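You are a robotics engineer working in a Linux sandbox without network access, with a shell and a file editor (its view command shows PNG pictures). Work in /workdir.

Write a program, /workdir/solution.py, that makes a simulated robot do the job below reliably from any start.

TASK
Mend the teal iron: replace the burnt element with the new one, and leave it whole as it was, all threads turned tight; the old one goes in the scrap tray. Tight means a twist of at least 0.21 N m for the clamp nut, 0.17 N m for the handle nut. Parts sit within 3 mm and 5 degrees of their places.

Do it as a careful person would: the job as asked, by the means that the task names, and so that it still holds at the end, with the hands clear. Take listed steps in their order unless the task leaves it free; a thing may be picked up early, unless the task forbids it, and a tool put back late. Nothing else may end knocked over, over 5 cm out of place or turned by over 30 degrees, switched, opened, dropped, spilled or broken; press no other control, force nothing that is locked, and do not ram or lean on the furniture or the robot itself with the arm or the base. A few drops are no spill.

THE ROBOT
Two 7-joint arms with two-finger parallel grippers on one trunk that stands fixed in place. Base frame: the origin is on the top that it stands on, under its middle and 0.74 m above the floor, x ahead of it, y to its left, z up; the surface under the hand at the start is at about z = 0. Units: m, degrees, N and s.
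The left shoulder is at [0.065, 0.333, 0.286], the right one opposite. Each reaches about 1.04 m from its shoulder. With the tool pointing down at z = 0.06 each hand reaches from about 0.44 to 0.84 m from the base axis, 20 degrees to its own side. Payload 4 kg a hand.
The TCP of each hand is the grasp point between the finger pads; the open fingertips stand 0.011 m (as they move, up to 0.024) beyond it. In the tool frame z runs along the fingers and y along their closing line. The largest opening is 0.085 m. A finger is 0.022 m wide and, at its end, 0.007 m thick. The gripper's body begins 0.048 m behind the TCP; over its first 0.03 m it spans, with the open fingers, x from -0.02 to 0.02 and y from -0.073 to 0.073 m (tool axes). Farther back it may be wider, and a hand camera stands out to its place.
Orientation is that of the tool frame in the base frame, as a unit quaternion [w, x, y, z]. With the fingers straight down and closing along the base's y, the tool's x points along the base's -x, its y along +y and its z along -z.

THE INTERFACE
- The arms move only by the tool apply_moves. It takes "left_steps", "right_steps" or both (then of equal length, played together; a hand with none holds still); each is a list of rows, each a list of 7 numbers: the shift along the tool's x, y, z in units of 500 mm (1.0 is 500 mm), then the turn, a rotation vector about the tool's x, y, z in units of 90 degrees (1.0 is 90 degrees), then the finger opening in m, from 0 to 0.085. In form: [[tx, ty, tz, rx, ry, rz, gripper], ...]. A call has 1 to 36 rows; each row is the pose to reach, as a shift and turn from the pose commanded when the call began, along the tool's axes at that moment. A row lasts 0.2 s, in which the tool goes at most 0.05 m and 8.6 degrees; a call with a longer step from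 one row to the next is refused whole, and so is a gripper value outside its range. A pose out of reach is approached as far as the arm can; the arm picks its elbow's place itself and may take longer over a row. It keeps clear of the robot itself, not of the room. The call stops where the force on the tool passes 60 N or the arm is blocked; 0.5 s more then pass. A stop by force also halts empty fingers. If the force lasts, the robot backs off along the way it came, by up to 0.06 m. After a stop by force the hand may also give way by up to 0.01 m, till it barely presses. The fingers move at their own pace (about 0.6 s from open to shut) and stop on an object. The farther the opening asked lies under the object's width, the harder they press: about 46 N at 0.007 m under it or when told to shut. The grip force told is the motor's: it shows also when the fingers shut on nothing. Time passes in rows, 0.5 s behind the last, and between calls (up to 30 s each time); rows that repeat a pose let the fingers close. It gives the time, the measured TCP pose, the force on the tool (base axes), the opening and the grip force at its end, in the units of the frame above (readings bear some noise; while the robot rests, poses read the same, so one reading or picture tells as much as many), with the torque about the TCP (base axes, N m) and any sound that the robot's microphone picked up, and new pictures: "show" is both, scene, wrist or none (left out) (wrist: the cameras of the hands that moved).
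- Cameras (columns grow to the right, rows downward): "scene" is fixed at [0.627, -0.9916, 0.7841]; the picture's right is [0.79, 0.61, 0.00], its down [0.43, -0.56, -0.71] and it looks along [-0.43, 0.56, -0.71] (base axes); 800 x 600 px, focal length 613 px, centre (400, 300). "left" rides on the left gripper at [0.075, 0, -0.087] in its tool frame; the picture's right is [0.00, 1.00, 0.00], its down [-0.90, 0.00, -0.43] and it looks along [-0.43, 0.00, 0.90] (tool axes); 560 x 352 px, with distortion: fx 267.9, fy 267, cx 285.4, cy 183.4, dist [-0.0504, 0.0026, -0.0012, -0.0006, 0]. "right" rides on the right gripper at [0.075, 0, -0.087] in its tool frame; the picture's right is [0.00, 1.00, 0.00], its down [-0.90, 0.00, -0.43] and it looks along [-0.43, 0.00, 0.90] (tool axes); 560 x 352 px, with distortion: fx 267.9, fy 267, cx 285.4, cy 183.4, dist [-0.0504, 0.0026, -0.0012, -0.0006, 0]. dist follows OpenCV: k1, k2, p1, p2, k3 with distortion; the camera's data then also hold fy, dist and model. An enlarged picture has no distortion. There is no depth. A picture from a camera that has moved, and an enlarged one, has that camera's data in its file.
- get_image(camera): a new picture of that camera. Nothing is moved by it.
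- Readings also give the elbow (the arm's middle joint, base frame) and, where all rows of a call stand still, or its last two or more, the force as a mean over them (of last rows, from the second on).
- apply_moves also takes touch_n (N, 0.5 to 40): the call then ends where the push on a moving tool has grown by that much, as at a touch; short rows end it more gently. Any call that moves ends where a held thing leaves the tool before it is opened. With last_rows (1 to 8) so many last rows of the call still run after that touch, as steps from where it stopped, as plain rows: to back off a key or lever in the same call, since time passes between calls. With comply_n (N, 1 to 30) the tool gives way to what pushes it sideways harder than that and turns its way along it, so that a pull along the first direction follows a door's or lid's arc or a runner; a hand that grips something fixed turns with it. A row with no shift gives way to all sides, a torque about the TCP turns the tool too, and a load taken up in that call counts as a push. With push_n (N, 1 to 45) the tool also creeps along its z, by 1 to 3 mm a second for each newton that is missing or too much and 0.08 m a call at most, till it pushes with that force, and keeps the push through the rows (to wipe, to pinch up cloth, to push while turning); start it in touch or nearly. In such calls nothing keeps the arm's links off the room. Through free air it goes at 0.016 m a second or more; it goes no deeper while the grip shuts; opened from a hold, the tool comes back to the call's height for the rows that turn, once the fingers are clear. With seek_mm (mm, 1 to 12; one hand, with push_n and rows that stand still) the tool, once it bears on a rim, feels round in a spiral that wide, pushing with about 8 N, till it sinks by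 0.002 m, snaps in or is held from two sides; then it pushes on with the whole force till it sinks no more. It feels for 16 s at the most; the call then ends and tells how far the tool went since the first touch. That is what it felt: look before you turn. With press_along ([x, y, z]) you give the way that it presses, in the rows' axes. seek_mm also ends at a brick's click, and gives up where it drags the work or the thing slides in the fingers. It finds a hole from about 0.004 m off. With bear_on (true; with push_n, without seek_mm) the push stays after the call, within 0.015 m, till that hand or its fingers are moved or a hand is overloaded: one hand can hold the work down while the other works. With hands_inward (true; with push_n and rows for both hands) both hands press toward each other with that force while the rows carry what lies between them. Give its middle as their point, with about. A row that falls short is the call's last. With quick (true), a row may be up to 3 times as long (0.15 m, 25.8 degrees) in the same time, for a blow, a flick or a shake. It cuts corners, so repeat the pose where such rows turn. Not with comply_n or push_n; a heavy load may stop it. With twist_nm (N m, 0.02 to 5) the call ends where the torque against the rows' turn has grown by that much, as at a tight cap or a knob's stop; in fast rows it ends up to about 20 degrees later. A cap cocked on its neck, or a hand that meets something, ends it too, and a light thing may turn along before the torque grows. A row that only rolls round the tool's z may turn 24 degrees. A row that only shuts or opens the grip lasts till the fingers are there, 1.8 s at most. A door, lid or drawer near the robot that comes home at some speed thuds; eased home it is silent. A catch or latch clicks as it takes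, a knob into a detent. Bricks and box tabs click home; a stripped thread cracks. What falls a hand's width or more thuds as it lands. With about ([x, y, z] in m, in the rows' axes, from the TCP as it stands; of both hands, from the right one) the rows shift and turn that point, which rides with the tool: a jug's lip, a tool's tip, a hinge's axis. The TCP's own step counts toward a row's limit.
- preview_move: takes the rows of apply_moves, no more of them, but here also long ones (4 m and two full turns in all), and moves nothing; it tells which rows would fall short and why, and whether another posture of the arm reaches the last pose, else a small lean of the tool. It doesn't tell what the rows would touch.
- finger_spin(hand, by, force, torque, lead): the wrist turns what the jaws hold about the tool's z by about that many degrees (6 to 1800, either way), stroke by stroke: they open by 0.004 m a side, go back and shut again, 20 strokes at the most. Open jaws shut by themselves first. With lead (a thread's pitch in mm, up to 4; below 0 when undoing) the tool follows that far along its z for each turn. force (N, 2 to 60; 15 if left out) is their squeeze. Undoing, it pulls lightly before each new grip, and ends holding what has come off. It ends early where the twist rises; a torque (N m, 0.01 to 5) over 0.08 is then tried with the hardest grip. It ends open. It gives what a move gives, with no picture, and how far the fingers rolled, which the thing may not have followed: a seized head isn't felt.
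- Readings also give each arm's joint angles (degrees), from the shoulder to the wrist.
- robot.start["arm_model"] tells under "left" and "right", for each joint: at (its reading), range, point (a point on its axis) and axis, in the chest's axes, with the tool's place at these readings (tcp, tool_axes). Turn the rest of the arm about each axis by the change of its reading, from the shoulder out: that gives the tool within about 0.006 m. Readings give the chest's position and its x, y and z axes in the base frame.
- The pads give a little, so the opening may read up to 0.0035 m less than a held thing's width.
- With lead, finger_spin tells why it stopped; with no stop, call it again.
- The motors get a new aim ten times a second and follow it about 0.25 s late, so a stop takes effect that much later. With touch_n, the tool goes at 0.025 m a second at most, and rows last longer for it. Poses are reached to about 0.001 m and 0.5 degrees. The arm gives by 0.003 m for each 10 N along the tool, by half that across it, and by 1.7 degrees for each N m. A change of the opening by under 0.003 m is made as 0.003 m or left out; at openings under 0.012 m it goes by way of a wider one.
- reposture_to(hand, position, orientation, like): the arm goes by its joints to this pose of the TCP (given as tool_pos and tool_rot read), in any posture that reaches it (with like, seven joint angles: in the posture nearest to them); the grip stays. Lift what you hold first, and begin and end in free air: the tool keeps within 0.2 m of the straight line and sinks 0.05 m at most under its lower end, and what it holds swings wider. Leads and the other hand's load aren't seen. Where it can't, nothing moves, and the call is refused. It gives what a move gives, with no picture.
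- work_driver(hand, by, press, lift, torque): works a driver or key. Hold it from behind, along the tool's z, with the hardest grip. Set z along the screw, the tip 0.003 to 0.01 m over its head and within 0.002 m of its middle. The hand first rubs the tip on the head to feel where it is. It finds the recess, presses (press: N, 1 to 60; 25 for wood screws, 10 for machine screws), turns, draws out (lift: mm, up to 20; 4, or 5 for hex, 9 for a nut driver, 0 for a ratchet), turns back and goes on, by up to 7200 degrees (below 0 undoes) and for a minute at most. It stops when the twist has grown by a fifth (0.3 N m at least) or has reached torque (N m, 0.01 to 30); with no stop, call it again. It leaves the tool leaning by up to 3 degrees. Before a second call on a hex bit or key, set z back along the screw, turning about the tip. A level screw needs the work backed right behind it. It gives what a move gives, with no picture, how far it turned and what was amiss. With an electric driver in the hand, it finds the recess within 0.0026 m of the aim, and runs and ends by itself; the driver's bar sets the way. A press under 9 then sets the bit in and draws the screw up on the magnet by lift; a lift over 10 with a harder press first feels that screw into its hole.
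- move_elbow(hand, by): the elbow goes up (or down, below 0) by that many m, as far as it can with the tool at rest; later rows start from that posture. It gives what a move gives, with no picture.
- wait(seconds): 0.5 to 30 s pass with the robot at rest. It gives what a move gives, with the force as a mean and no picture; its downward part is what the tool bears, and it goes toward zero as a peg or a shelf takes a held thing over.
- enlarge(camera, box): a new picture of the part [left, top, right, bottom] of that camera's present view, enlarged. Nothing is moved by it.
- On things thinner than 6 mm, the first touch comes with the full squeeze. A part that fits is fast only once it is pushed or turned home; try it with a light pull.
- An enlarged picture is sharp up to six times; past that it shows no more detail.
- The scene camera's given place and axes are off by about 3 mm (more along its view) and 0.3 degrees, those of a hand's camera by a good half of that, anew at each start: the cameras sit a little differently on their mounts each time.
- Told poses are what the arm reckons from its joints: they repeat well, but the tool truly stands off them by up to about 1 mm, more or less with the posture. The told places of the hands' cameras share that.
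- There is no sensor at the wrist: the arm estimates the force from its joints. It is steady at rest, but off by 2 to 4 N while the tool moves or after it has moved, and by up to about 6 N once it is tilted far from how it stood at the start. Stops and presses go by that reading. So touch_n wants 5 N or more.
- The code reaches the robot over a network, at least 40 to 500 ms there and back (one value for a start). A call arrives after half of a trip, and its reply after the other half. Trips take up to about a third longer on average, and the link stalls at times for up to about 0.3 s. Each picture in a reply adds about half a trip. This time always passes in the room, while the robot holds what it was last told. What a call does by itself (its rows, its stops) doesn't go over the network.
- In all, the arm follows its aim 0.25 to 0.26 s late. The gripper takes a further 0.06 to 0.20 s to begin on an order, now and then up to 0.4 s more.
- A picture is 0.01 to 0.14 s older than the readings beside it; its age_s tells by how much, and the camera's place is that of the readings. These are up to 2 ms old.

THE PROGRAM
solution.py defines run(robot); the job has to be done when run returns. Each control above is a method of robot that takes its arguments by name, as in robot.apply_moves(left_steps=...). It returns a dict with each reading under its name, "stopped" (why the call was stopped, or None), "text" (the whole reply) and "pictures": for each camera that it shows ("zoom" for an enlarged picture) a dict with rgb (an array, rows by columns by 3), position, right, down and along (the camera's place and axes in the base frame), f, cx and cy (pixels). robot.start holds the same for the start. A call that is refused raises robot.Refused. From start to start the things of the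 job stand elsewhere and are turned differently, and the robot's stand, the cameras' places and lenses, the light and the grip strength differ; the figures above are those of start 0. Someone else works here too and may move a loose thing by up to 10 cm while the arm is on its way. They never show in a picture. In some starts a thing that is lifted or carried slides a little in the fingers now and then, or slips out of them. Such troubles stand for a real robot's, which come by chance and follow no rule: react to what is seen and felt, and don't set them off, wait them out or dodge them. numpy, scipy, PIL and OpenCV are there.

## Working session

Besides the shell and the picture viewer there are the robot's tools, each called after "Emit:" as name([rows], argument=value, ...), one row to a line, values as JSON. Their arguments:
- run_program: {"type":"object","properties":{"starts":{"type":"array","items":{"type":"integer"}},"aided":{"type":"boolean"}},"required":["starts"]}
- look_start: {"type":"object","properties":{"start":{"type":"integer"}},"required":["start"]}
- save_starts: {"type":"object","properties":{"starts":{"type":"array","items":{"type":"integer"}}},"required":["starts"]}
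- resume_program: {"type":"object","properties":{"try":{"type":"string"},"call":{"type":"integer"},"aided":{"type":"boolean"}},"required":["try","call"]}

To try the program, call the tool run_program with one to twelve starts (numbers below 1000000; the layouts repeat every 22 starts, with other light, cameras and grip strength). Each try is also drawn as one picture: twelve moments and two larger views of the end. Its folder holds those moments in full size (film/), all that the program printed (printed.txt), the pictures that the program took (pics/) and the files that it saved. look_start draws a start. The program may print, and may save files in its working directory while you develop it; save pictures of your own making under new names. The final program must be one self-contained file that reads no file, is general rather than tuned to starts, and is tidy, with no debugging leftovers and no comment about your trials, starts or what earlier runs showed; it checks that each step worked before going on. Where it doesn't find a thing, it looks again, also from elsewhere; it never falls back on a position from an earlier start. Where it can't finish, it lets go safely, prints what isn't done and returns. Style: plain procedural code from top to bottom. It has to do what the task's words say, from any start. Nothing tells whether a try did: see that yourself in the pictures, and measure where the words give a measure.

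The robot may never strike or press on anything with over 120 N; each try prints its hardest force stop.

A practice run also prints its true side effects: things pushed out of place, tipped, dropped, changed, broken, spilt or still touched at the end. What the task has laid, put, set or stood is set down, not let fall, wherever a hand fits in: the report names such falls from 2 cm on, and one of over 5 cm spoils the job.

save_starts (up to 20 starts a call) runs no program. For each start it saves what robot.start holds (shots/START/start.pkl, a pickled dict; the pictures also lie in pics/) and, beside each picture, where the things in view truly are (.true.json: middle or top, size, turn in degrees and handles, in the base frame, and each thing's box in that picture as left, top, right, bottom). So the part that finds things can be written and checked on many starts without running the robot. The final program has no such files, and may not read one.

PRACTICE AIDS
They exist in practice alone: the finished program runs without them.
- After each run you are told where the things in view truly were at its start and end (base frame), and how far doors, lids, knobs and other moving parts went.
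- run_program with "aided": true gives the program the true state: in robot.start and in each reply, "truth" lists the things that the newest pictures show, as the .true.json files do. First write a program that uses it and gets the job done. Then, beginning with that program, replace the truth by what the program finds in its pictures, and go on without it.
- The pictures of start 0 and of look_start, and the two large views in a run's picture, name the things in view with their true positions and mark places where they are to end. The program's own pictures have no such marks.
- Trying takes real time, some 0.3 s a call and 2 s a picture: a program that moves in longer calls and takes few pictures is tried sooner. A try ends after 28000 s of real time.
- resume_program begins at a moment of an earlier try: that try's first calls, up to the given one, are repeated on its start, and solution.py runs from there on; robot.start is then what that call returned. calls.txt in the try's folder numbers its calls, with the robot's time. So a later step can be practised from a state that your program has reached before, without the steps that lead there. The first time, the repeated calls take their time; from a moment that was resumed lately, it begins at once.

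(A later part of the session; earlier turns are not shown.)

```bash
cd /workdir && cat src/c_plan.py
```

```text
# ---------------------------------------------------------------- planning

def joints(hand):
    return np.radians(NOW[hand + '_joint angles'])


def arm_balls(hand, q):
    """The arm from the upper arm to the gripper as balls: their middles for many postures, and their radii."""
    T, points, _ = forward(hand, q)
    shoulder, elbow, wrist = points[:, 1], points[:, 3], points[:, 5]
    middles = np.r_[np.linspace(shoulder, elbow, 9)[3:], np.linspace(elbow, wrist, 8)[1:],
                    np.linspace(wrist, T[:, :3, 3] - 0.135 * T[:, :3, 2], 6)[1:]]
    return middles.transpose(1, 0, 2), np.r_[[0.049] * 5, 0.068, [0.043] * 6, 0.056, [0.04] * 5]


def column(hand):
    return np.linspace(ARM[hand]['points'][0, :3] * [1, 1, 0], ARM[hand]['shoulder'], 15)


def obstacles(hand, but=(), other=None):
    """What a hand has to keep off, as points with a radius each; other: the other arm's posture and opening."""
    far = OTHER[hand]
    q, opening = other or (ARM[far]['rest'], WIDE)
    middles, radii = arm_balls(far, q[None])
    boxes = hand_boxes(opening)
    gripper = np.r_[corners(boxes).reshape(-1, 3), boxes.mean(1)]
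    groups = [(middles[0], radii + np.r_[[0.02] * 15, 0.017, 0.012, 0.006]), (moved(forward(far, q[None])[0][0], gripper), 0.01),
              (column(far), 0.064), (column(hand), 0.064), (TRUNK, 0.015)]
    for name, T in PLACE.items():
        if name not in but:
            groups.append((moved(T, SKIN[name]), MARGIN.get(name, 0.001 if name in FITTED else 0.006)))
    return (np.concatenate([points for points, _ in groups]).astype(np.float32),
            np.concatenate([np.broadcast_to(radius, len(points)) for points, radius in groups]).astype(np.float32))


def boxes_clear(T, boxes, cloud):
    """For each pose T, whether the boxes that ride on it keep off the bench top and the obstacles."""
    low, high = boxes[:, 0], boxes[:, 1]
    middle, half = (low.min(0) + high.max(0)) / 2, (high.max(0) - low.min(0)) / 2
    points, radii = cloud
    clear = T[:, 2, 3] + np.minimum(T[:, None, 2, :3] * low, T[:, None, 2, :3] * high).sum(2).min(1) > 0.001
    centres = moved(T, middle[None])[:, 0].astype(np.float32)
    reach = np.linalg.norm(half) + radii
    near = (points ** 2).sum(1) - 2 * centres @ points.T + (centres ** 2).sum(1)[:, None] < reach ** 2
    for k in np.flatnonzero(clear):
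        local, radius = (points[near[k]] - T[k, :3, 3]) @ T[k, :3, :3], radii[near[k]]
        close = (np.abs(local - middle) < half + radius[:, None]).all(1)
        outside = np.maximum(np.maximum(low - local[close, None], local[close, None] - high), 0)
        clear[k] = ((outside ** 2).sum(2).min(1) > radius[close] ** 2).all()
    return clear


def arm_clear(hand, q, cloud, spare=0.):
    middles, sizes = arm_balls(hand, q)
    sizes = sizes + spare * (np.arange(len(sizes)) < 14)
    points, radii = cloud
    high = points[:, 2] + radii > (middles[..., 2] - sizes).min()
    gaps = np.linalg.norm(middles[:, :, None].astype(np.float32) - points[high], axis=-1) - radii[high]
    return (gaps > sizes[:, None]).all() and (middles[..., 2] > sizes).all()


def divided(paths, step=0.02, turn=12):
    """Paths of key poses, all cut into the same short steps."""
    pieces = [paths[:, :1]]
    for a, b in zip(paths.transpose(1, 0, 2), paths.transpose(1, 0, 2)[1:]):
        count = max(np.linalg.norm((b - a)[:, :3], axis=1).max() / step, np.abs(b - a)[:, 3:].max() / turn)
        pieces.append(np.linspace(a, b, int(count) + 2, axis=1)[:, 1:])
    return np.concatenate(pieces, 1)


def first_clear(hand, paths, opening, cloud, start=None, also=None):
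    """The number of the first path that the arm can follow without touching, and the posture to begin it in."""
    paths = np.asarray(paths, float)
    if not len(paths):
        return None
    boxes, backward = hand_boxes(opening), NOW['backward'] and start is None
    swings = np.array([0, -25, 25, -50, 50]) + 25 * NOW['jitter'] if start is None else [0]
    hopeful = np.flatnonzero(within_reach(hand, matrices(paths)).all(1))[:600]
    for batch in np.array_split(hopeful, [8, 40, 120, 240, 360, 480]):
        if not len(batch):
            break
        T = matrices(divided(paths[batch])[:, ::-1 if backward else 1])
        q = postures(hand, T[:, 0], swings) if start is None else np.tile(start, (len(T), 1))
        sound, track = np.ones(len(q), bool), []
        for goals in np.repeat(T, len(swings), axis=0).transpose(1, 0, 2, 3):
            q, miss = inverse(hand, goals, q, 2)
            sound &= (miss < 0.004) & within_limits(hand, q)
            track.append(q)
        tracks = np.stack(track, 1).reshape(len(T), len(swings), -1, 7)
        for number, poses, ways, fine in zip(batch, T, tracks, sound.reshape(len(T), -1)):
            if fine.any() and (also is None or also(number)) and boxes_clear(poses, boxes, cloud).all():
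                for way in sorted(ways[fine], key=lambda way: np.abs(way[:, 2]).max()):
                    if arm_clear(hand, way[::2], cloud) and (start is not None or arm_clear(hand, way[[0, -1]], cloud, 0.012)):
                        return number, way[-1 if backward else 0]
    return None


def joint_line_clear(hand, a, b, cloud):
    """Whether the arm can go straight in its joints from a to b."""
    q = np.linspace(a, b, int(np.abs(b - a).max() / 0.06) + 4)[1:-1]
    T, points, _ = forward(hand, q)
    upper_arm = np.linspace(points[:, 1], points[:, 3], 6, axis=1)
    T[:, 2, 3] -= 0.015 * np.sin(np.linspace(0, np.pi, len(T))) ** 2
    return (arm_clear(hand, q[::2], cloud) and np.linalg.norm(upper_arm - moved(T, np.array([[0, 0, -0.05]])), axis=2).min() > 0.13
            and boxes_clear(T, hand_boxes(ARM[hand]['opening']), cloud).all())


def eased(hand, cloud):
    """The obstacles with no wider margins than the arm has from them now."""
    points, radii = cloud
    middles, sizes = arm_balls(hand, joints(hand)[None])
    low, high = hand_boxes(ARM[hand]['opening']).transpose(1, 0, 2)
    local = moved(np.linalg.inv(forward(hand, joints(hand)[None])[0][0]), points)[:, None]
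    gaps = np.c_[np.linalg.norm(points[:, None] - middles, axis=2) - sizes,
                 np.linalg.norm(np.maximum(np.maximum(low - local, local - high), 0), axis=2)].min(1)
    return points[gaps > 0.003], np.minimum(radii, gaps - 0.003)[gaps > 0.003].astype(np.float32)


def plan_travel(hand, goal, cloud):
    """Postures that lead through free air to the goal: two trees of them are grown till they meet."""
    start = joints(hand)
    if joint_line_clear(hand, start, goal, cloud):
        return [goal]
    trees = [[[start]], [[goal]]]
    for count in range(1500):
        mine, theirs = trees[count % 2], trees[1 - count % 2]
        branch = mine[RANDOM.integers(len(mine))]
        q = branch[-1] + RANDOM.uniform(0.1, 0.5) * RANDOM.normal([0, -0.5, 0, -0.2, 0, 0, 0], [0.6, 0.3, 0.6, 0.4, 0.7, 0.5, 0.9])
        if within_limits(hand, q) and joint_line_clear(hand, branch[-1], q, cloud):
            mine.append(branch + [q])
            nearest = min(theirs, key=lambda way: np.abs(way[-1] - q).sum())
            if joint_line_clear(hand, q, nearest[-1], cloud):
                way = (mine[-1] + nearest[::-1])[::1 if count % 2 == 0 else -1]
                for k in range(len(way) - 2, 0, -1):
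                    if joint_line_clear(hand, way[k - 1], way[k + 1], cloud):
                        del way[k]
                return way[1:]
    raise Trouble('no free way for the %s arm' % hand)


def rest_posture(hand):
    """A posture with the hand high up, away from the iron, the wall and the other arm's way to the iron."""
    bearings = np.radians(np.arange(-80, 50, 10))
    q = np.zeros((len(bearings), 7)) + np.radians([0, 0, 0, 55, 0, 100, 0])
    q[:, 0] = ARM[hand]['side'] * bearings
    tools = forward(hand, q)[0][:, :3, 3]
    local = moved(np.linalg.inv(PLACE['jig']), tools)
    way = np.linspace(ARM[OTHER[hand]]['shoulder'], PLACE['jig'][:3, 3] + [0.15, 0, 0], 20)
    room = np.minimum(np.hypot(0.8 * local[:, 0], local[:, 1]), 1.6 * cKDTree(way[:, :2]).query(tools[:, :2])[0])
    return q[np.argmax(np.minimum(room, 0.6) - 5 * np.maximum(local[:, 1] - 0.22, 0))]


def by_reach(point):
    """The hands, with the one first that reaches a point best."""
    return sorted(HANDS, key=lambda hand: abs(np.linalg.norm((point - ARM[hand]['shoulder'])[:2]) - 0.47))


def grips(name, by_studs=False):
    """The ways to grip a part, and what each costs; no finger fits between an element's block and the stud."""
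    if name in ROUND:
        ways = itertools.product(np.arange(0, 360, 30) + 30 * NOW['jitter'], (0, 6, -6, 14, -14, 24, -24), [0])
    elif 'element' in name:
        leans = np.array([12, 18, 24, 30, 37, 44, 52, 0, -13, -26]) + 6 * NOW['jitter']
        ways = [(spin, way * lean, 0) for spin, way in ((0, 1), (180, -1)) for lean in leans]
        ways += [] if by_studs else itertools.product((90, 270), (0, 14, -14, 28, -28, 42), [0])
    else:
        tilt = 1.5 if name == 'handle' else 3
        ways = itertools.product((0, 180), np.array([0, 5, -5, 12, -12, 20, -20, 30, -30]) + 6 * NOW['jitter'], (0, tilt, -tilt))
    ways = list(ways)
    return (np.array([gripping(name, *way) for way in ways]),
            np.array([abs(lean) / 8 + 0.3 * (lean < 0) + 2.5 * (tilt != 0) + 5 * ('element' in name and spin % 180 != 0)
                      for spin, lean, tilt in ways]))


def persistently(plan, *args):
    """What a planner gives; where it finds nothing, it tries the grips and postures that lie in between."""
    for NOW['jitter'], NOW['backward'] in ((0, False), (0, True), (0.5, False), (-0.25, True), (0.25, False)):
        route = plan(*args)
        if route:
            break
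    NOW['jitter'], NOW['backward'] = 0, False
    return route


def over_iron(name, T):
    return np.linalg.norm((T - PLACE['sole'] @ SEAT[name])[:2, 3]) < 0.008 and T[2, 3] > 0.01


def can_grip(hand, name, T, cloud):
    """Whether the hand can come down to each of the poses T, with its fingers open for that part."""
    fine = within_reach(hand, T) & within_reach(hand, matrices(hovering(numbers(T))))
    for height in (0, 0.03, 0.06):
        fine[fine] = boxes_clear(pose(z=height) @ T[fine], hand_boxes(GRIP[name][3]), cloud)
    return fine


def plan_carry(hand, name, goals, helper=None, hold=None):
    """A clear route that takes a part up, across and down to one of the goals; given a hold, from where it is held.

    The route's key poses are: above the part, at it, lifted, half way, over the goal, at it, and above it."""
    cloud, told = obstacles(hand, [name]), ARM[hand]['told']
    if hold is None:
        start = PLACE[name]
        holds, costs = grips(name, name in FITTED or over_iron(name, goals[0]))
        fine = can_grip(hand, name, start @ holds, obstacles(hand, [name], helper))
        holds, costs = holds[fine], costs[fine] + np.abs(wrapped(numbers(start @ holds[fine])[:, 3] - told[3])) / 150
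        if name == 'knob' and name in FITTED:
            # A stretched arm has little strength left to pull with, so its wrist should lean toward the shoulder.
            wrists = (start @ holds @ pose(z=-WRIST))[:, :2, 3]
            costs += 45 * np.maximum(np.linalg.norm(wrists - ARM[hand]['shoulder'][:2], axis=1) - 0.52, 0)
    else:
        start, holds, costs = matrices(told) @ np.linalg.inv(hold), hold[None], np.zeros(1)
    if name in PITCH or name == 'knob' and not over_iron(name, goals[0]):
        goals = [pose(*goal[:3, 3], numbers(start)[3] + spin) for goal in goals for spin in (0, 45, -45, 90, -90, 150, -150)]
    goals = np.array(goals)
    grip_of, goal_of = np.nonzero(can_grip(hand, name, (goals @ holds[:, None]).reshape(-1, 4, 4), cloud).reshape(-1, len(goals)))
    if not len(grip_of):
        return None
    top = SPINDLE_TOP if name in ('knob', 'clamp nut') else STUD_TOP
    lowest = np.array([max(top + 0.014 if over_iron(name, T) else T[2, 3] + 0.035 for T in (start, goal)) for goal in goals])
    pair, long_way, extra, bulge = np.array(list(itertools.product(
        range(len(grip_of)), (0, 1), (0, 0.06, 0.12), (0, 0.04, -0.04, 0.1, -0.1)))).T
    grip_of, goal_of = grip_of[pair.astype(int)], goal_of[pair.astype(int)]
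    a = numbers(start @ holds[grip_of], told)
    b = numbers(goals[goal_of] @ holds[grip_of], a)
    b[:, 3] -= long_way * np.copysign(360, b[:, 3] - a[:, 3])
    lifted = raised(a, lowest[goal_of] + extra - start[2, 3])
    over = raised(b, lowest[goal_of] + extra - goals[goal_of, 2, 3])
    aside = (b - a)[:, [1, 0]] * [-1, 1]
    half_way = (lifted + over) / 2
    half_way[:, :2] += bulge[:, None] * aside / (np.linalg.norm(aside, axis=1)[:, None] + 1e-6)
    paths = np.stack([hovering(a), a, lifted, half_way, over, b, hovering(b)], 1)
    turn = np.abs(b[:, 3] - a[:, 3])
    costs = costs[grip_of] + turn / 70 + 30 * extra + 15 * np.abs(bulge)
    order = [k for k in np.argsort(costs) if turn[k] < 275]
    body = np.array([[[*outline.min(0), bottom], [*outline.max(0), top]] for outline, bottom, top in SOLIDS[name]])

    def part_clear(number):
        T = matrices(divided(paths[order[number], None, 2:5])[0]) @ np.linalg.inv(holds[grip_of[order[number]]])
        on_bench = moved(np.linalg.inv(PLACE['jig']), T[:, :3, 3])[:, 1].min() > BENCH_EDGE
        return on_bench and boxes_clear(T, body + [[-0.004], [0.004]], cloud).all()

    if hold is None:
        found = first_clear(hand, paths[order], GRIP[name][3], cloud, also=part_clear)
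    else:
        found = first_clear(hand, paths[order, 1:], GRIP[name][3], cloud, joints(hand), part_clear)
    if not found:
        return None
    k = order[found[0]]
    return dict(hand=hand, posture=found[1], keys=paths[k], hold=holds[grip_of[k]], goal=goals[goal_of[k]], cost=costs[k])


def plan_move(name, goals):
    """The better hand's route that brings a part to one of the goals."""
    routes = []
    for handicap, hand in enumerate(by_reach(PLACE['sole'][:3, 3])):
        if not routes or routes[0]['cost'] > 2:
            route = plan_carry(hand, name, goals)
            if route:
                routes.append(dict(route, cost=route['cost'] + handicap))
    return min(routes, key=lambda route: route['cost'], default=None)


def free_spots(name, yaws):
    """Free places on the bench for a part, and what each costs."""
    taken = [moved(T, SKIN[other]) for other, T in [*PLACE.items(), *SPOT.items()] if other != name and T[2, 3] < 0.04]
    taken += [moved(PLACE['tray'], at_height(filling(SOLIDS['tray'][0][0], 0.015), 0)), TRUNK]
    taken += [at_height(filling(disc(0.056, *column(hand)[0, :2]), 0.015), 0) for hand in HANDS]
    taken.append(moved(PLACE['leaflet'], at_height(filling(slab(-0.21, 0.21, 0.2, v=0.11), 0.02), 0)))
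    tree = cKDTree(np.concatenate(taken)[:, :2])
    along, _, _, opening = GRIP[name]
    fingers = disc(opening / 2 + 0.004)[::4] if name in ROUND else slab(along - 0.011, along + 0.011, opening / 2)[::10]
    room = at_height(np.concatenate([spaced(outline, 0.015)[0] for outline, _, _ in SOLIDS[name]] + [fingers]), 0)
    grid = np.array([(u, v, 0, yaw, 0, 0) for u in np.arange(-0.34, 0.34, 0.01)
                     for v in np.arange(BENCH_EDGE + 0.03, 0.36, 0.01) for yaw in yaws])
    grid = grid[tree.query((PLACE['jig'] @ matrices(grid))[:, :2, 3])[0] > 0.02]
    spots = PLACE['jig'] @ matrices(grid)
    gap = tree.query(moved(spots, room)[..., :2], distance_upper_bound=0.04)[0].min(1)
    edge = moved(matrices(grid), room)[..., 1].min(1) - BENCH_EDGE
    posts = cKDTree([[0, 0]] + [column(hand)[0, :2] for hand in HANDS]).query(spots[:, :2, 3])[0]
    in_line = np.abs(grid[:, 1]) < 0.06
    cost = (np.hypot(grid[:, 0], grid[:, 1]) - 4 * np.minimum(gap, 0.03) - 2 * np.minimum(edge, 0.06)
            - 3 * np.minimum(posts, 0.13) + 0.06 * in_line + np.abs(wrapped(grid[:, 3])) / 1500)
    if WANTED and 'element' not in name:
        cost += 0.3 * (cKDTree(WANTED).query(moved(spots, room)[..., :2], distance_upper_bound=0.02)[0].min(1) < 0.015)
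    kept = np.zeros(len(spots), bool)
    if name in SPOT:
        kept = (np.abs(spots - SPOT[name]) * [0.05 * (name not in ROUND), 0, 0, 1]).max((1, 2)) < 0.005
    free = (gap > np.where(kept, 0.004, 0.009)) & (edge > -0.022)
    spots, cost = spots[free], (cost - kept)[free]
    if name == 'plate':
        on_hood = (SPOT if 'hood' in FITTED else PLACE)['hood'] @ pose(-0.008, z=SOLIDS['hood'][1][2])
        spots, cost = np.r_[spots, [on_hood]], np.r_[cost, -0.2]
    return spots, cost


def plan_parking(name, hands=None, helper=None):
    """A route to a free spot for a part: to the one kept for it, if that is still free."""
    spots, cost = free_spots(name, (0,) if name in ROUND else range(0, 360, 30))
    for hand in hands or by_reach(PLACE[name][:3, 3]):
        holds, costs = grips(name)
        fine = can_grip(hand, name, PLACE[name] @ holds, obstacles(hand, [name], helper))
        T = spots[:, None] @ holds[fine]
        reached = within_reach(hand, T, 0.004) & within_reach(hand, pose(z=0.14) @ T, 0.004)
        total = cost + np.where(reached, costs[fine] / 10, np.inf).min(1, initial=np.inf)
        left, routes = [k for k in np.argsort(total) if total[k] < np.inf], []
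        for _ in range(15):
            if left and all(total[left[0]] + 0.1 < route['cost'] for route in routes):
                route = plan_carry(hand, name, [spots[left[0]]], helper)
                if route:
                    routes.append(dict(route, cost=cost[left[0]] + route['cost'] / 10))
                left = [k for k in left if np.abs((spots[k] - spots[left[0]]) * [0.04, 0.04, 0, 1]).max() > 0.025]
        if routes:
            return min(routes, key=lambda route: route['cost'])
    return None


def without(names, plan, *args):
    """What a planner gives once those parts are off the iron."""
    away = {name: PLACE.pop(name) for name in names if name in FITTED}
    route = plan(*args)
    PLACE.update(away)
    return route


def plan_staging(name, goals):
    """A route to a spot from which a hand can bring a part to one of the goals, once the iron is open for it."""
    spots, cost = free_spots(name, (0,) if name in ROUND else range(0, 360, 20))
    now, above = PLACE[name], list(SEAT)[:list(SEAT).index(name)]
    first, second = grips(name, name in FITTED)[0], grips(name, over_iron(name, goals[0]))[0]
    clouds = {hand: obstacles(hand, [name]) for hand in HANDS}
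    legs = [{hand: first[can_grip(hand, name, now @ first, clouds[hand])] for hand in HANDS},
            {hand: second[np.any([can_grip(hand, name, goal @ second, without(above, obstacles, hand, [name]))
                                  for goal in goals], 0)] for hand in HANDS}]
    for leg in legs:
        cost[~np.any([within_reach(hand, spots[:, None] @ leg[hand], 0.005).any(1) for hand in HANDS], 0)] = np.inf
    left, tries = [k for k in np.argsort(cost) if cost[k] < np.inf], 0
    while left and tries < 30:
        spot = spots[left[0]]
        left = [k for k in left if np.abs(spots[k] - spot).max() > 0.015]
        if all(any(can_grip(hand, name, spot @ leg[hand], clouds[hand]).any() for hand in HANDS) for leg in legs):
            tries += 1
            PLACE[name] = spot
            onward = without(above, plan_move, name, goals)
            PLACE[name] = now
            route = onward and plan_move(name, [spot])
            if route:
                return route
    return None


def tray_goals():
    return [PLACE['tray'] @ pose(z=TRAY_FLOOR, yaw=yaw) @ pose(-0.002) for yaw in (0, 180)]


def keep_spots():
    """Share out the bench before anything is laid on it: room for the elements' ways, then the largest part first."""
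    order = list(SEAT)
    for name, goals in (('burnt element', tray_goals()), ('new element', [PLACE['sole'] @ SEAT['new element']])):
        route = without(order[:order.index(name)], plan_move, name, goals)
        if route:
            boxes = hand_boxes(GRIP[name][3])
            hand = moved(matrices(route['keys'][[1, 5]]), np.r_[corners(boxes).reshape(-1, 3), boxes.mean(1)]).reshape(-1, 3)
            WANTED.extend(hand[hand[:, 2] < 0.07, :2])
    for name in ('hood', 'plate', 'handle', 'knob', 'clamp nut', 'front nut', 'rear nut'):
        route = without(order[:order.index(name)], persistently, plan_parking, name)
        if not route:
            raise Trouble('no spot to lay the %s' % name)
        SPOT[name] = route['goal']


def round_nut(name, spins, lean):
    """The tool's poses as it grips a nut from those sides."""
    turns = np.outer(spins, [0, 0, 0, 1, 0, 0])
    return numbers(pose(*PLACE[name][:3, 3]) @ matrices(turns) @ gripping(name, 0, lean), turns + [0, 0, 0, 0, 0, 180])


def plan_strokes(name, way):
    """The longest clear stroke for turning a nut that way (1 undoes)."""
    opening, best = GRIP[name][3], None
    for handicap, hand in enumerate(by_reach(PLACE[name][:3, 3])):
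        cloud, options = obstacles(hand, [name]), []
        for lean in (0, 4, -4, 9, -9, 15, -15, 24, -24):
            spins = numbers(PLACE['sole'])[3] + way * np.arange(0, 360, 10) + 10 * NOW['jitter']
            T = matrices(round_nut(name, spins, lean))
            free = within_reach(hand, T) & boxes_clear(T, hand_boxes(opening), cloud)
            for first, count in itertools.product(range(36), (14, 12, 10, 8, 6, 4)):
                cost = 0.3 * handicap + 10 / count + abs(lean) / 30 + 0.2 * (lean != 0)
                if free[(first + np.arange(count + 1)) % 36].all() and (not best or cost < best['cost']):
                    options.append(dict(hand=hand, cost=cost, lean=lean, spins=spins[first] + way * np.linspace(0, 10 * count, 13)))
        options.sort(key=lambda option: option['cost'])
        paths = [round_nut(name, option['spins'], option['lean']) for option in options]
        found = first_clear(hand, [[hovering(path[0]), *path] for path in paths], opening, cloud)
        if found:
            best = dict(options[found[0]], posture=found[1], keys=[hovering(paths[found[0]][0])])
    return best


def plan_knob():
    """A way for one hand to press on the hood, and a route for the other to take the knob meanwhile."""
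    deck, plinth = SOLIDS['hood'][0][2], SOLIDS['hood'][1][2]
    for hand in sorted(HANDS, key=lambda hand: np.linalg.norm(ARM[hand]['shoulder'] - PLACE['knob'][:3, 3])):
        helper, alone = OTHER[hand], plan_parking('knob', [hand])
        if not alone:
            continue
        points, radii = obstacles(helper)
        pulling = inverse(hand, matrices([alone['keys'][1]]), alone['posture'][None], 10)[0]
        middles, sizes = arm_balls(hand, np.r_[[alone['posture']], pulling])
        cloud = np.r_[points, middles[0], middles[1]].astype(np.float32), np.r_[radii, sizes, sizes]
        for spots, opening in (([(0.038, 0, plinth), (-0.038, 0, plinth)], 0.024),
                               ([(u, v, plinth) for u in (0.034, -0.034) for v in (0.013, -0.013)], 0),
                               ([(u, v, deck) for u in (0.022, -0.022) for v in (0.034, -0.034)], 0)):
            options = []
            for lean, (u, v, z), yaw in itertools.product((-45, 55, 45, 62, -36), spots, range(0, 360, 10)):
                if opening == 0 or yaw % 180 == 0:
                    tip = PLACE['hood'] @ pose(u, v, z + 0.004, yaw, -lean, 180)
                    touch = tip @ pose(0.011 * np.sign(lean), 0, -finger_end(opening))
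                    options.append([numbers(touch @ pose(z=-0.09)), numbers(touch)])
            for _ in range(4):
                found = first_clear(helper, options, opening, cloud)
                if not found:
                    break
                keys, options = options[found[0]], options[found[0] + 1:]
                pressing = inverse(helper, matrices([keys[1]]), found[1][None], 10)[0][0]
                route = plan_parking('knob', [hand], (pressing, opening))
                if route and arm_clear(hand, route['posture'][None], obstacles(hand, other=(pressing, opening))):
                    return dict(route, helper=dict(hand=helper, keys=keys, opening=opening, posture=found[1]))
    return None


def plan_view(point, distance, hands=None):
    """A hand, a pose and a posture from which its camera looks down at a point."""
    for hand in hands or by_reach(point):
        options = []
        for yaw, slant in itertools.product(range(0, 360, 30), (15, 0, 30, 42)):
            camera = pose(*point, yaw, slant, 180) @ pose(z=-distance)
            six = numbers(camera @ pose(pitch=25.5) @ pose(-0.075, 0, 0.087))
            options.append((abs(slant - 12) / 20 + abs(wrapped(yaw - ARM[hand]['told'][3])) / 120, [six]))
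        options = [keys for _, keys in sorted(options, key=lambda option: option[0])]
        points, radii = obstacles(hand)
        found = first_clear(hand, options, WIDE, (points, radii + 0.015))
        if found:
            return dict(hand=hand, keys=options[found[0]], posture=found[1])
    return None
```

```bash
cd /workdir && cat src/d_move.py
```

```text
# ---------------------------------------------------------------- moving

def command(control, **arguments):
    """Call one of the robot's controls and keep its readings."""
    reply = getattr(NOW['robot'], control)(**arguments)
    NOW.update(reply)
    return reply


def tool(hand):
    T = np.eye(4)
    T[:3, :3], T[:3, 3] = Rotation.from_quat(np.roll(NOW[hand + '_tool_rot'], -1)).as_matrix(), NOW[hand + '_tool_pos']
    return T


def follow_hand(hand):
    PLACE[ARM[hand]['part']] = tool(hand) @ np.linalg.inv(ARM[hand]['hold'])


def play(hand, keys, opening=None, **options):
    """Send the poses as rows; tell whether the touch, twist or push that the options ask for ended them."""
    arm = ARM[hand]
    openings = np.broadcast_to(arm['opening'] if opening is None else opening, len(keys))
    for first in range(0, len(keys), 36):
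        batch, before = np.array(keys[first:first + 36]), arm['told']
        T = np.linalg.inv(matrices(before)) @ matrices(batch)
        rows = np.c_[T[:, :3, 3] / 0.5, Rotation.from_matrix(T[:, :3, :3]).as_rotvec(degrees=True) / 90,
                     openings[first:first + 36]]
        reply = command('apply_moves', **{hand + '_steps': rows.tolist()}, **options)
        short = 'out of reach' in reply['text']
        arm.update(told=batch[-1], opening=rows[-1, 6])
        if "row's line" in reply['text']:
            way = batch[-1] - before
            arm['told'] = before + way * ((NOW[hand + '_tool_pos'] - before[:3]) @ way[:3]) / (way[:3] @ way[:3] + 1e-12)
        elif reply['stopped'] or short or 'push_n' in options:
            arm['told'] = numbers(tool(hand), batch[len(batch) // 2])
        empty = NOW[hand + '_gripper_width'] < 0.008 or NOW[hand + '_grasp_force'] < 12
        if arm['hold'] is not None and (empty or 'left the tool' in reply['text']):
            follow_hand(hand)
            arm['hold'] = None
            raise Dropped('the %s has slipped out of the fingers' % arm['part'])
        if 'left the tool' in reply['text'] and not options:
            return glide(hand, keys[-1:], opening=openings[-1])
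        if short or reply['stopped'] and not options:
            raise Trouble('the %s hand was stopped: %s' % (hand, reply['stopped'] or 'out of reach'))
        if reply['stopped']:
            return True
    return False


def glide(hand, keys, step=0.025, turn=7, opening=None, **options):
    return play(hand, divided(np.array([[ARM[hand]['told'], *keys]]), step, turn)[0, 1:], opening, **options)


def set_fingers(hand, opening):
    play(hand, [ARM[hand]['told']], opening)


def feel(hand, goal, step=0.02, force=6, near=0.):
    """Go toward a pose till the hand meets something, and give the way that is left.

    Farther off than near, a touch counts only if it is felt twice at the same place."""
    left = np.inf
    while glide(hand, [goal], step, touch_n=force):
        before, left = left, np.linalg.norm((goal - ARM[hand]['told'])[:3])
        if left < near or before - left < 0.0015:
            return left
    return 0.


def push(hand, force, **options):
    """Press straight down with that force."""
    down = matrices(ARM[hand]['told'])[2, :3] * -1
    play(hand, [ARM[hand]['told']] * 5, push_n=force, press_along=down.tolist(), **options)


def swing(hand, goal, halvings=2):
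    """Go straight in the joints to a posture; a long way goes in halves."""
    start, T = joints(hand), forward(hand, goal[None])[0][0]
    try:
        reply = command('reposture_to', hand=hand, position=T[:3, 3].tolist(), like=np.degrees(goal).tolist(),
                        orientation=np.roll(Rotation.from_matrix(T[:3, :3]).as_quat(), 1).tolist())
    except NOW['robot'].Refused as refusal:
        if not halvings:
            raise Trouble('the %s arm finds no way: %s' % (hand, refusal))
        swing(hand, (start + goal) / 2, halvings - 1)
        return swing(hand, goal, halvings - 1)
    ARM[hand]['told'] = numbers(tool(hand) if reply['stopped'] else T)
    if reply['stopped']:
        raise Trouble('the %s arm was stopped: %s' % (hand, reply['stopped']))


def travel(hand, posture):
    """Go to a posture through free air, planning anew wherever the arm has left the planned way."""
    far, way = OTHER[hand], [posture] if np.abs(joints(hand) - posture).max() > 0.03 else []
    for _ in range(20):
        if not way:
            return
        cloud = eased(hand, obstacles(hand, other=(joints(far), ARM[far]['opening'])))
        if not joint_line_clear(hand, joints(hand), way[0], cloud):
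            way = plan_travel(hand, posture, cloud)
        swing(hand, way.pop(0))
    raise Trouble('the %s arm does not get there' % hand)


def rest(hand):
    if np.abs(joints(hand) - ARM[hand]['rest']).max() > 0.2:
        travel(hand, ARM[hand]['rest'])


def begin(route, opening, alone=True):
    """Bring a hand to the first pose of its route, with the other one out of the way."""
    hand = route['hand']
    if alone:
        rest(OTHER[hand])
    travel(hand, route['posture'])
    ARM[hand]['told'] = numbers(matrices(ARM[hand]['told']), route['keys'][0])
    glide(hand, route['keys'][:1], opening=opening)
```

```bash
cd /workdir && cat src/e_see.py
```

```text
# ---------------------------------------------------------------- seeing

def camera_pose(picture):
    T = np.eye(4)
    T[:3] = np.array([picture[key] for key in ('right', 'down', 'along', 'position')]).T
    return T


def pixels(view, points):
    local = moved(np.linalg.inv(view['pose']), points)
    return local[..., :2] / np.maximum(local[..., 2:], 0.01) * view['f'] + view['centre']


def present_view(camera):
    """Where a camera is now, and its lens."""
    start = NOW['robot'].start
    picture = start['pictures'][camera]
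    T = camera_pose(picture)
    if camera in HANDS:
        T = tool(camera) @ ARM[camera]['mount']
    return dict(pose=T, f=picture['f'], centre=np.array([picture['cx'], picture['cy']]), size=np.array(picture['rgb'].shape[1::-1]))


def snapshot(camera, points=None, margin=0.02):
    """An enlarged, and so undistorted, picture of the points, or of all that the camera sees."""
    view = present_view(camera)
    size = view['size']
    low, high = np.zeros(2), size
    if points is not None:
        seen = pixels(view, (points[:, None] + margin * np.r_[np.eye(3), -np.eye(3)]).reshape(-1, 3))
        low, high = np.clip(seen.min(0), 0, size), np.clip(seen.max(0), 0, size)
    half = size / 2 * max(((high - low) / size).max(), 1 / 6)
    middle = np.clip((low + high) / 2, half, size - half)
    picture = command('enlarge', camera=camera, box=np.r_[middle - half, middle + half].round().astype(int).tolist())['pictures']['zoom']
    return dict(camera=camera, pose=camera_pose(picture), f=picture['f'], centre=np.array([picture['cx'], picture['cy']]),
                size=np.array(picture['rgb'].shape[1::-1]), rgb=picture['rgb'])


def rim(outline, z, step=0.0025):
    """An edge round an outline, as rows of a point and the edge's direction there."""
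    points, directions = spaced(outline, step)
    return np.c_[at_height(points, z), at_height(directions, 0)]


def hole(radius, u, z, v=0.):
    return rim(disc(radius, u, v), z, 0.0012)


def line(a, b, step=0.0025):
    way = np.subtract(b, a)
    points = np.linspace(a, b, int(np.linalg.norm(way) / step) + 3)[1:-1]
    return np.c_[points, np.tile(way / np.linalg.norm(way), (len(points), 1))]


def walls(outline):
    """The outward normals of an outline's sides, and the corners at which they begin."""
    sides = np.roll(outline, -1, 0) - outline
    real = np.linalg.norm(sides, axis=1) > 1e-6
    return sides[real, ::-1] * [1, -1] / np.linalg.norm(sides[real], axis=1)[:, None], outline[real]


def shaded(eye, points, prisms, margin):
    """Which points lie behind any of the prisms, grown by the margin, as seen from the eye."""
    behind = np.zeros(len(points), bool)
    for outline, bottom, top in prisms:
        normals, starts = walls(outline)
        levels = np.r_[(normals * starts).sum(1), -bottom, top] + margin
        normals = np.r_[at_height(normals, 0), [[0, 0, -1], [0, 0, 1]]]
        a, b = normals @ eye - levels, points @ normals.T - levels
        crossing = a / (a - b + 1e-12)
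        enters = np.where(a > 0, np.where(b < 0, crossing, 2), 0).max(1)
        behind |= enters < np.where((a <= 0) & (b > 0), crossing, 1).min(1)
    return behind


def edges(name, eye):
    """The edges of a thing that an eye sees, all in the thing's own frame."""
    prisms, marks = LOOKS[name]
    found = list(marks)
    for outline, bottom, top in prisms:
        normals, starts = walls(outline)
        facing = ((eye[:2] - starts) * normals).sum(1) > 0
        found += [line([*corner, bottom], [*corner, top]) for corner in starts[facing != np.roll(facing, 1)]]
    found = np.concatenate(found)
    return found[~shaded(eye, found[:, :3], prisms, -0.0002)]


def edges_in(view, name, T):
    """The edges of a thing at T that are in the picture and behind nothing else."""
    eye = view['pose'][None, :3, 3]
    found = edges(name, moved(np.linalg.inv(T), eye)[0])
    points = moved(T, found[:, :3])
    at = pixels(view, points)
    shown = ((at > 3) & (at < view['size'] - 4)).all(1)
    for other, frame, prisms, margin in view['screens']:
        if other != name:
            back = np.linalg.inv(frame)
            shown[shown] = ~shaded(moved(back, eye)[0], moved(back, points[shown]), prisms, margin)
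    return found[shown]


def slopes(view, blur):
    """For each pixel, how strong an edge passes there and its doubled angle's cosine and sine times that."""
    blur = 2 ** (round(2 * np.log2(np.clip(blur, 0.7, 8))) / 2)
    if blur not in view:
        image = cv2.GaussianBlur(np.sqrt(view['rgb'].astype(np.float32) / 255 + 0.02), (0, 0), blur)
        x, y = (cv2.Sobel(image, -1, *way) * (blur * 0.31) for way in ((1, 0), (0, 1)))
        view[blur] = np.stack([x * x + y * y, x * x - y * y, 2 * x * y], -1).mean(2)
    return view[blur]


def drawn(view, found, T):
    """Where edges show in a picture for each pose T, and their normals there."""
    at = pixels(view, moved(T, found[:, :3]))
    along = pixels(view, moved(T, found[:, :3] + 0.001 * found[:, 3:])) - at
    return at, along[..., ::-1] * [1, -1] / (np.linalg.norm(along, axis=-1, keepdims=True) + 1e-9)


def across(field, at, normal):
    """The strength of the picture's edges at those pixels, and how much of it lies across the normals."""
    at = at.astype(np.float32).reshape(-1, *at.shape[-2:])
    total, cosine, sine = np.moveaxis(cv2.remap(field, at, None, cv2.INTER_LINEAR), -1, 0)
    return total, cosine * (normal[..., 0] ** 2 - normal[..., 1] ** 2) + sine * 2 * normal[..., 0] * normal[..., 1]


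def pixel_size(view, T):
    return np.linalg.norm(T[:3, 3] - view['pose'][:3, 3]) / view['f']


def support(view, found, T, blur):
    """For each pose T, the sum of how well the picture bears out each edge point: 1 at best, 0 by chance."""
    field = slopes(view, blur / pixel_size(view, T[len(T) // 2]))
    sums = []
    for some in np.array_split(T, len(T) // 2000 + 1):
        total, agreeing = across(field, *drawn(view, found, some))
        sums.append((agreeing / (total + FAINT ** 2)).sum(1))
    return np.concatenate(sums)


def refine(views, name, T, spread, reach, frame=None):
    """Draw a thing's pose onto the edges that lie within reach; spread tells how freely, along the frame's axes."""
    frame = pose(*T[:3, 3]) if frame is None else frame
    back, change = np.linalg.inv(frame) @ T, np.zeros(6)
    for reach in np.geomspace(reach, 0.0005, 7):
        poses = frame @ matrices((change + 0.01 * np.eye(7, 6, -1)) * spread) @ back
        rows, wants = [np.eye(6)], [-change]
        for view in views:
            found = edges_in(view, name, poses[0])
            if len(found):
                size = pixel_size(view, poses[0])
                at, normal = drawn(view, found, poses)
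                width = max(reach / size, 1.5)
                offsets = np.linspace(-1.5 * width, 1.5 * width, 41)
                total, agreeing = across(slopes(view, max(width / 4, 0.00015 / size)), at[0] + offsets[:, None, None] * normal[0], normal[0])
                strength = np.sqrt(np.maximum(agreeing, 0))
                peak = (strength >= np.roll(strength, 1, 0)) & (strength >= np.roll(strength, -1, 0))
                merit = (peak * strength / (strength + FAINT) * np.exp(-(offsets[:, None] / width) ** 2))[1:-1]
                weight = merit.max(0) * size / max(0.0005, size)
                rows.append(weight[:, None] * ((at[1:] - at[0]) * normal[0]).sum(2).T / 0.01)
                wants.append(weight * offsets[1:-1][merit.argmax(0)])
        change += np.linalg.lstsq(np.concatenate(rows), np.concatenate(wants), rcond=None)[0]
    return frame @ matrices(change * spread) @ back


def merit(views, name, T):
    """How well the pictures bear out a thing at T; the less of it they show, the less that can be."""
    found = [edges_in(view, name, T) for view in views]
    total = sum(support(view, some, T[None], 0.0003)[0] for view, some in zip(views, found) if len(some))
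    return total / (sum(map(len, found)) + sum(map(len, LOOKS[name][1])) / 20)


def looks(prisms, *marks):
    """A thing's prisms and its edges: their rims, and the marks."""
    return prisms, [rim(outline, z) for outline, bottom, top in prisms for z in (bottom, top)] + list(marks)


def stacked(*names):
    """The looks of parts as they sit on the iron."""
    prisms, marks = [], []
    for name in names:
        shift = SEAT[name][:3, 3] if name in SEAT else np.zeros(3)
        prisms += [(outline + shift[:2], bottom + shift[2], top + shift[2]) for outline, bottom, top in LOOKS[name][0]]
        marks += [mark + np.r_[shift, 0, 0, 0] for mark in LOOKS[name][1]]
    return prisms, marks


LEVEL = np.array([0.003, 0.003, 0, 2, 0, 0])        # how freely a fit moves a thing that lies level, or a loose one
LOOSE = np.array([0.003, 0.003, 0.003, 3, 3, 3])
HELD = np.array([0.002, 0.001, 0.002, 1, 2, 0.5])
FAINT = 0.025       # the contrast at which an edge counts half
NUT_LOOKS = looks([(disc(0.01195), 0, 0.014)], hole(0.0037, 0, 0.014))
ELEMENT_LOOKS = looks(ELEMENT, hole(0.0038, -STUD, 0.003), hole(0.0038, STUD, 0.003), hole(0.00485, 0, 0.003),
                      hole(0.0028, -0.0765, 0.023, 0.01), hole(0.0028, -0.0765, 0.023, -0.01))
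LOOKS = {
    'rear nut': NUT_LOOKS, 'front nut': NUT_LOOKS, 'burnt element': ELEMENT_LOOKS, 'new element': ELEMENT_LOOKS,
    'handle': looks([(slab(-0.074, 0.074, 0.0144, 0.0125), 0.04, 0.0572), *SOLIDS['handle'][1:]],
                    hole(0.00445, -STUD, 0.058), hole(0.00445, STUD, 0.058)),
    'knob': looks([(disc(0.0177), 0, 0.014)]),
    'hood': ([(SOLIDS['hood'][0][0], 0, 0.002), (boat(-0.088, 0.104, 0.05), 0.002, 0.028), SOLIDS['hood'][1]],
             [rim(SOLIDS['hood'][0][0], 0.001, 0.005), rim(SOLIDS['hood'][1][0], 0.046), rim(SOLIDS['hood'][1][0], 0.034),
              hole(0.0043, -STUD, 0.046), hole(0.0043, STUD, 0.046), hole(0.0054, 0, 0.046)]),
    'clamp nut': looks([(disc(0.01347), 0, 0.013)], hole(0.0049, 0, 0.013)),
    'plate': looks(SOLIDS['plate'], hole(0.0041, -STUD, 0.011), hole(0.0041, STUD, 0.011), hole(0.0051, 0, 0.011)),
    'sole': ([SOLIDS['sole'][0], (disc(0.0025), 0.016, SPINDLE_TOP), *SOLIDS['sole'][2:]],
             [rim(boat(-0.0935, 0.1152, 0.0557), 0.016), rim(disc(0.0018), SPINDLE_TOP, 0.0007),
              rim(disc(0.00185, -STUD), STUD_TOP, 0.0005), rim(disc(0.00185, STUD), STUD_TOP, 0.0005)]),
    'jig': looks([(slab(-0.1215, 0.13, 0.08), 0, 0.008)]),
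    'tray': looks([(slab(-0.107, 0.107, 0.057, 0.012), 0, 0.022)]),
    'leaflet': ([], [line(a, b, 0.006) for a, b in zip(LEAFLET, np.roll(LEAFLET, 1, 0))]),
}
LOOKS['nuts'] = stacked('rear nut', 'front nut')
LOOKS['iron'] = stacked('jig', 'hood', 'handle', 'rear nut', 'front nut')


def around(T, reach, turn, step):
    """A grid of poses, shifted and turned from T in the level."""
    shifts, yaws = (np.arange(-(span // by), span // by + 1) * by for span, by in ((reach, step), (turn, 800 * step)))
    poses = np.tile(matrices(np.outer(yaws, [0, 0, 0, 1, 0, 0])) @ T, (len(shifts), len(shifts), 1, 1, 1))
    poses[..., :3, 3] = T[:3, 3] + np.stack(np.meshgrid(shifts, shifts, [0]), -1)
    return poses.reshape(-1, 4, 4)


def likeliest(view, found, poses, blur, count):
    """A few of the poses, all well apart, that a picture bears out best; the worst are sifted out on few edges."""
    at = pixels(view, poses[:, :3, 3])
    poses = poses[((at > -0.2 * view['size']) & (at < 1.2 * view['size'])).all(1)]
    for points, kept in ((24, 6000), (150, 400)):
        if len(poses) and len(found):
            poses = poses[np.argsort(-support(view, found[::len(found) // points + 1], poses, blur))[:kept]]
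    best = []
    for T in poses:
        if len(best) < count and all(apart(T, other) > 4 * blur for other in best):
            best.append(T)
    return best


def teal_at(view, points):
    """Whether the picture is teal at the points."""
    red, green, blue = np.moveaxis(cv2.GaussianBlur(view['rgb'].astype(np.float32), (0, 0), 1), -1, 0)
    teal = ((green > 1.25 * red + 4) & (blue > 0.6 * green) & (blue < 1.2 * green)).astype(np.uint8)
    return cv2.remap(teal, pixels(view, points).astype(np.float32), None, cv2.INTER_NEAREST) > 0


def find_iron(view):
    """The pose of the whole iron on its jig that a picture bears out best, and how well."""
    spots = np.stack(np.meshgrid(np.arange(-0.3, 0.95, 0.008), np.arange(-0.95, 0.95, 0.008), [0]), -1)[:, :, 0]
    bar, scored = at_height([[u, 0] for u in np.linspace(-0.04, 0.04, 5)], 0.113), []
    for yaw in range(0, 360, 8):
        some = spots[sum(teal_at(view, spots + point) for point in moved(pose(yaw=yaw), bar)) >= 4]
        for cell in np.unique(some // 0.2, axis=0):
            poses = matrices([[*spot, yaw, 0, 0] for spot in some[(some // 0.2 == cell).all(1)]])
            found = edges('iron', moved(np.linalg.inv(poses[0]), view['pose'][None, :3, 3])[0])[::4]
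            scores = support(view, found, poses, 0.003) / len(found)
            scored.append((scores.max(), poses[scores.argmax()]))
    fits = [refine([view], 'iron', T, LEVEL * 4, 0.008) for _, T in sorted(scored, key=lambda pair: -pair[0])[:6]]
    return max(((merit([view], 'iron', T), T) for T in fits), key=lambda pair: pair[0], default=(0, None))


def fitted(view, name, T, reach=0.006, turn=4, spread=None):
    """The pose near T that fits a picture best, and how well."""
    step = max(reach / 6, 0.0005)
    poses = likeliest(view, edges_in(view, name, T), around(T, reach, turn * (name not in ROUND), step), step / 2, 2)
    spread = (LEVEL if spread is None else spread) * [1, 1, 1, name not in ROUND, 1, 1]
    fits = [refine([view], name, T, spread, 2 * step) for T in poses] or [T]
    return max(((merit([view], name, T), T) for T in fits), key=lambda pair: pair[0])


def searched(view, name, T, reach, turn=180):
    """Some poses within reach of T, and lying as it does, at which a picture may show a thing."""
    found = edges(name, moved(np.linalg.inv(T), T[None, :3, 3] + [0, 0, 2])[0])
    step = 0.003 if name in ROUND else 0.005
    return likeliest(view, found, around(T, reach, turn * (name not in ROUND), step), step / 2, 4)


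def fitted_in_hand(view, name, T, frame):
    """The same for a held part, which may have slid along the pads, or swung between them."""
    slides = np.arange(-0.012, 0.0121, 0.001)
    grid = np.stack(np.meshgrid(slides, [0], slides, [0], np.arange(-12, 13, 1.5) * (name not in ROUND), [0]), -1)
    poses = frame @ matrices(grid.reshape(-1, 6)) @ np.linalg.inv(frame) @ T
    starts = likeliest(view, edges_in(view, name, T), poses, 0.0006, 3)
    fits = [refine([view], name, start, HELD * [1, 1, 1, name not in ROUND, 1, 1], 0.002, frame) for start in [T] + starts]
    return max(((merit([view], name, T), T) for T in fits), key=lambda pair: pair[0])
```

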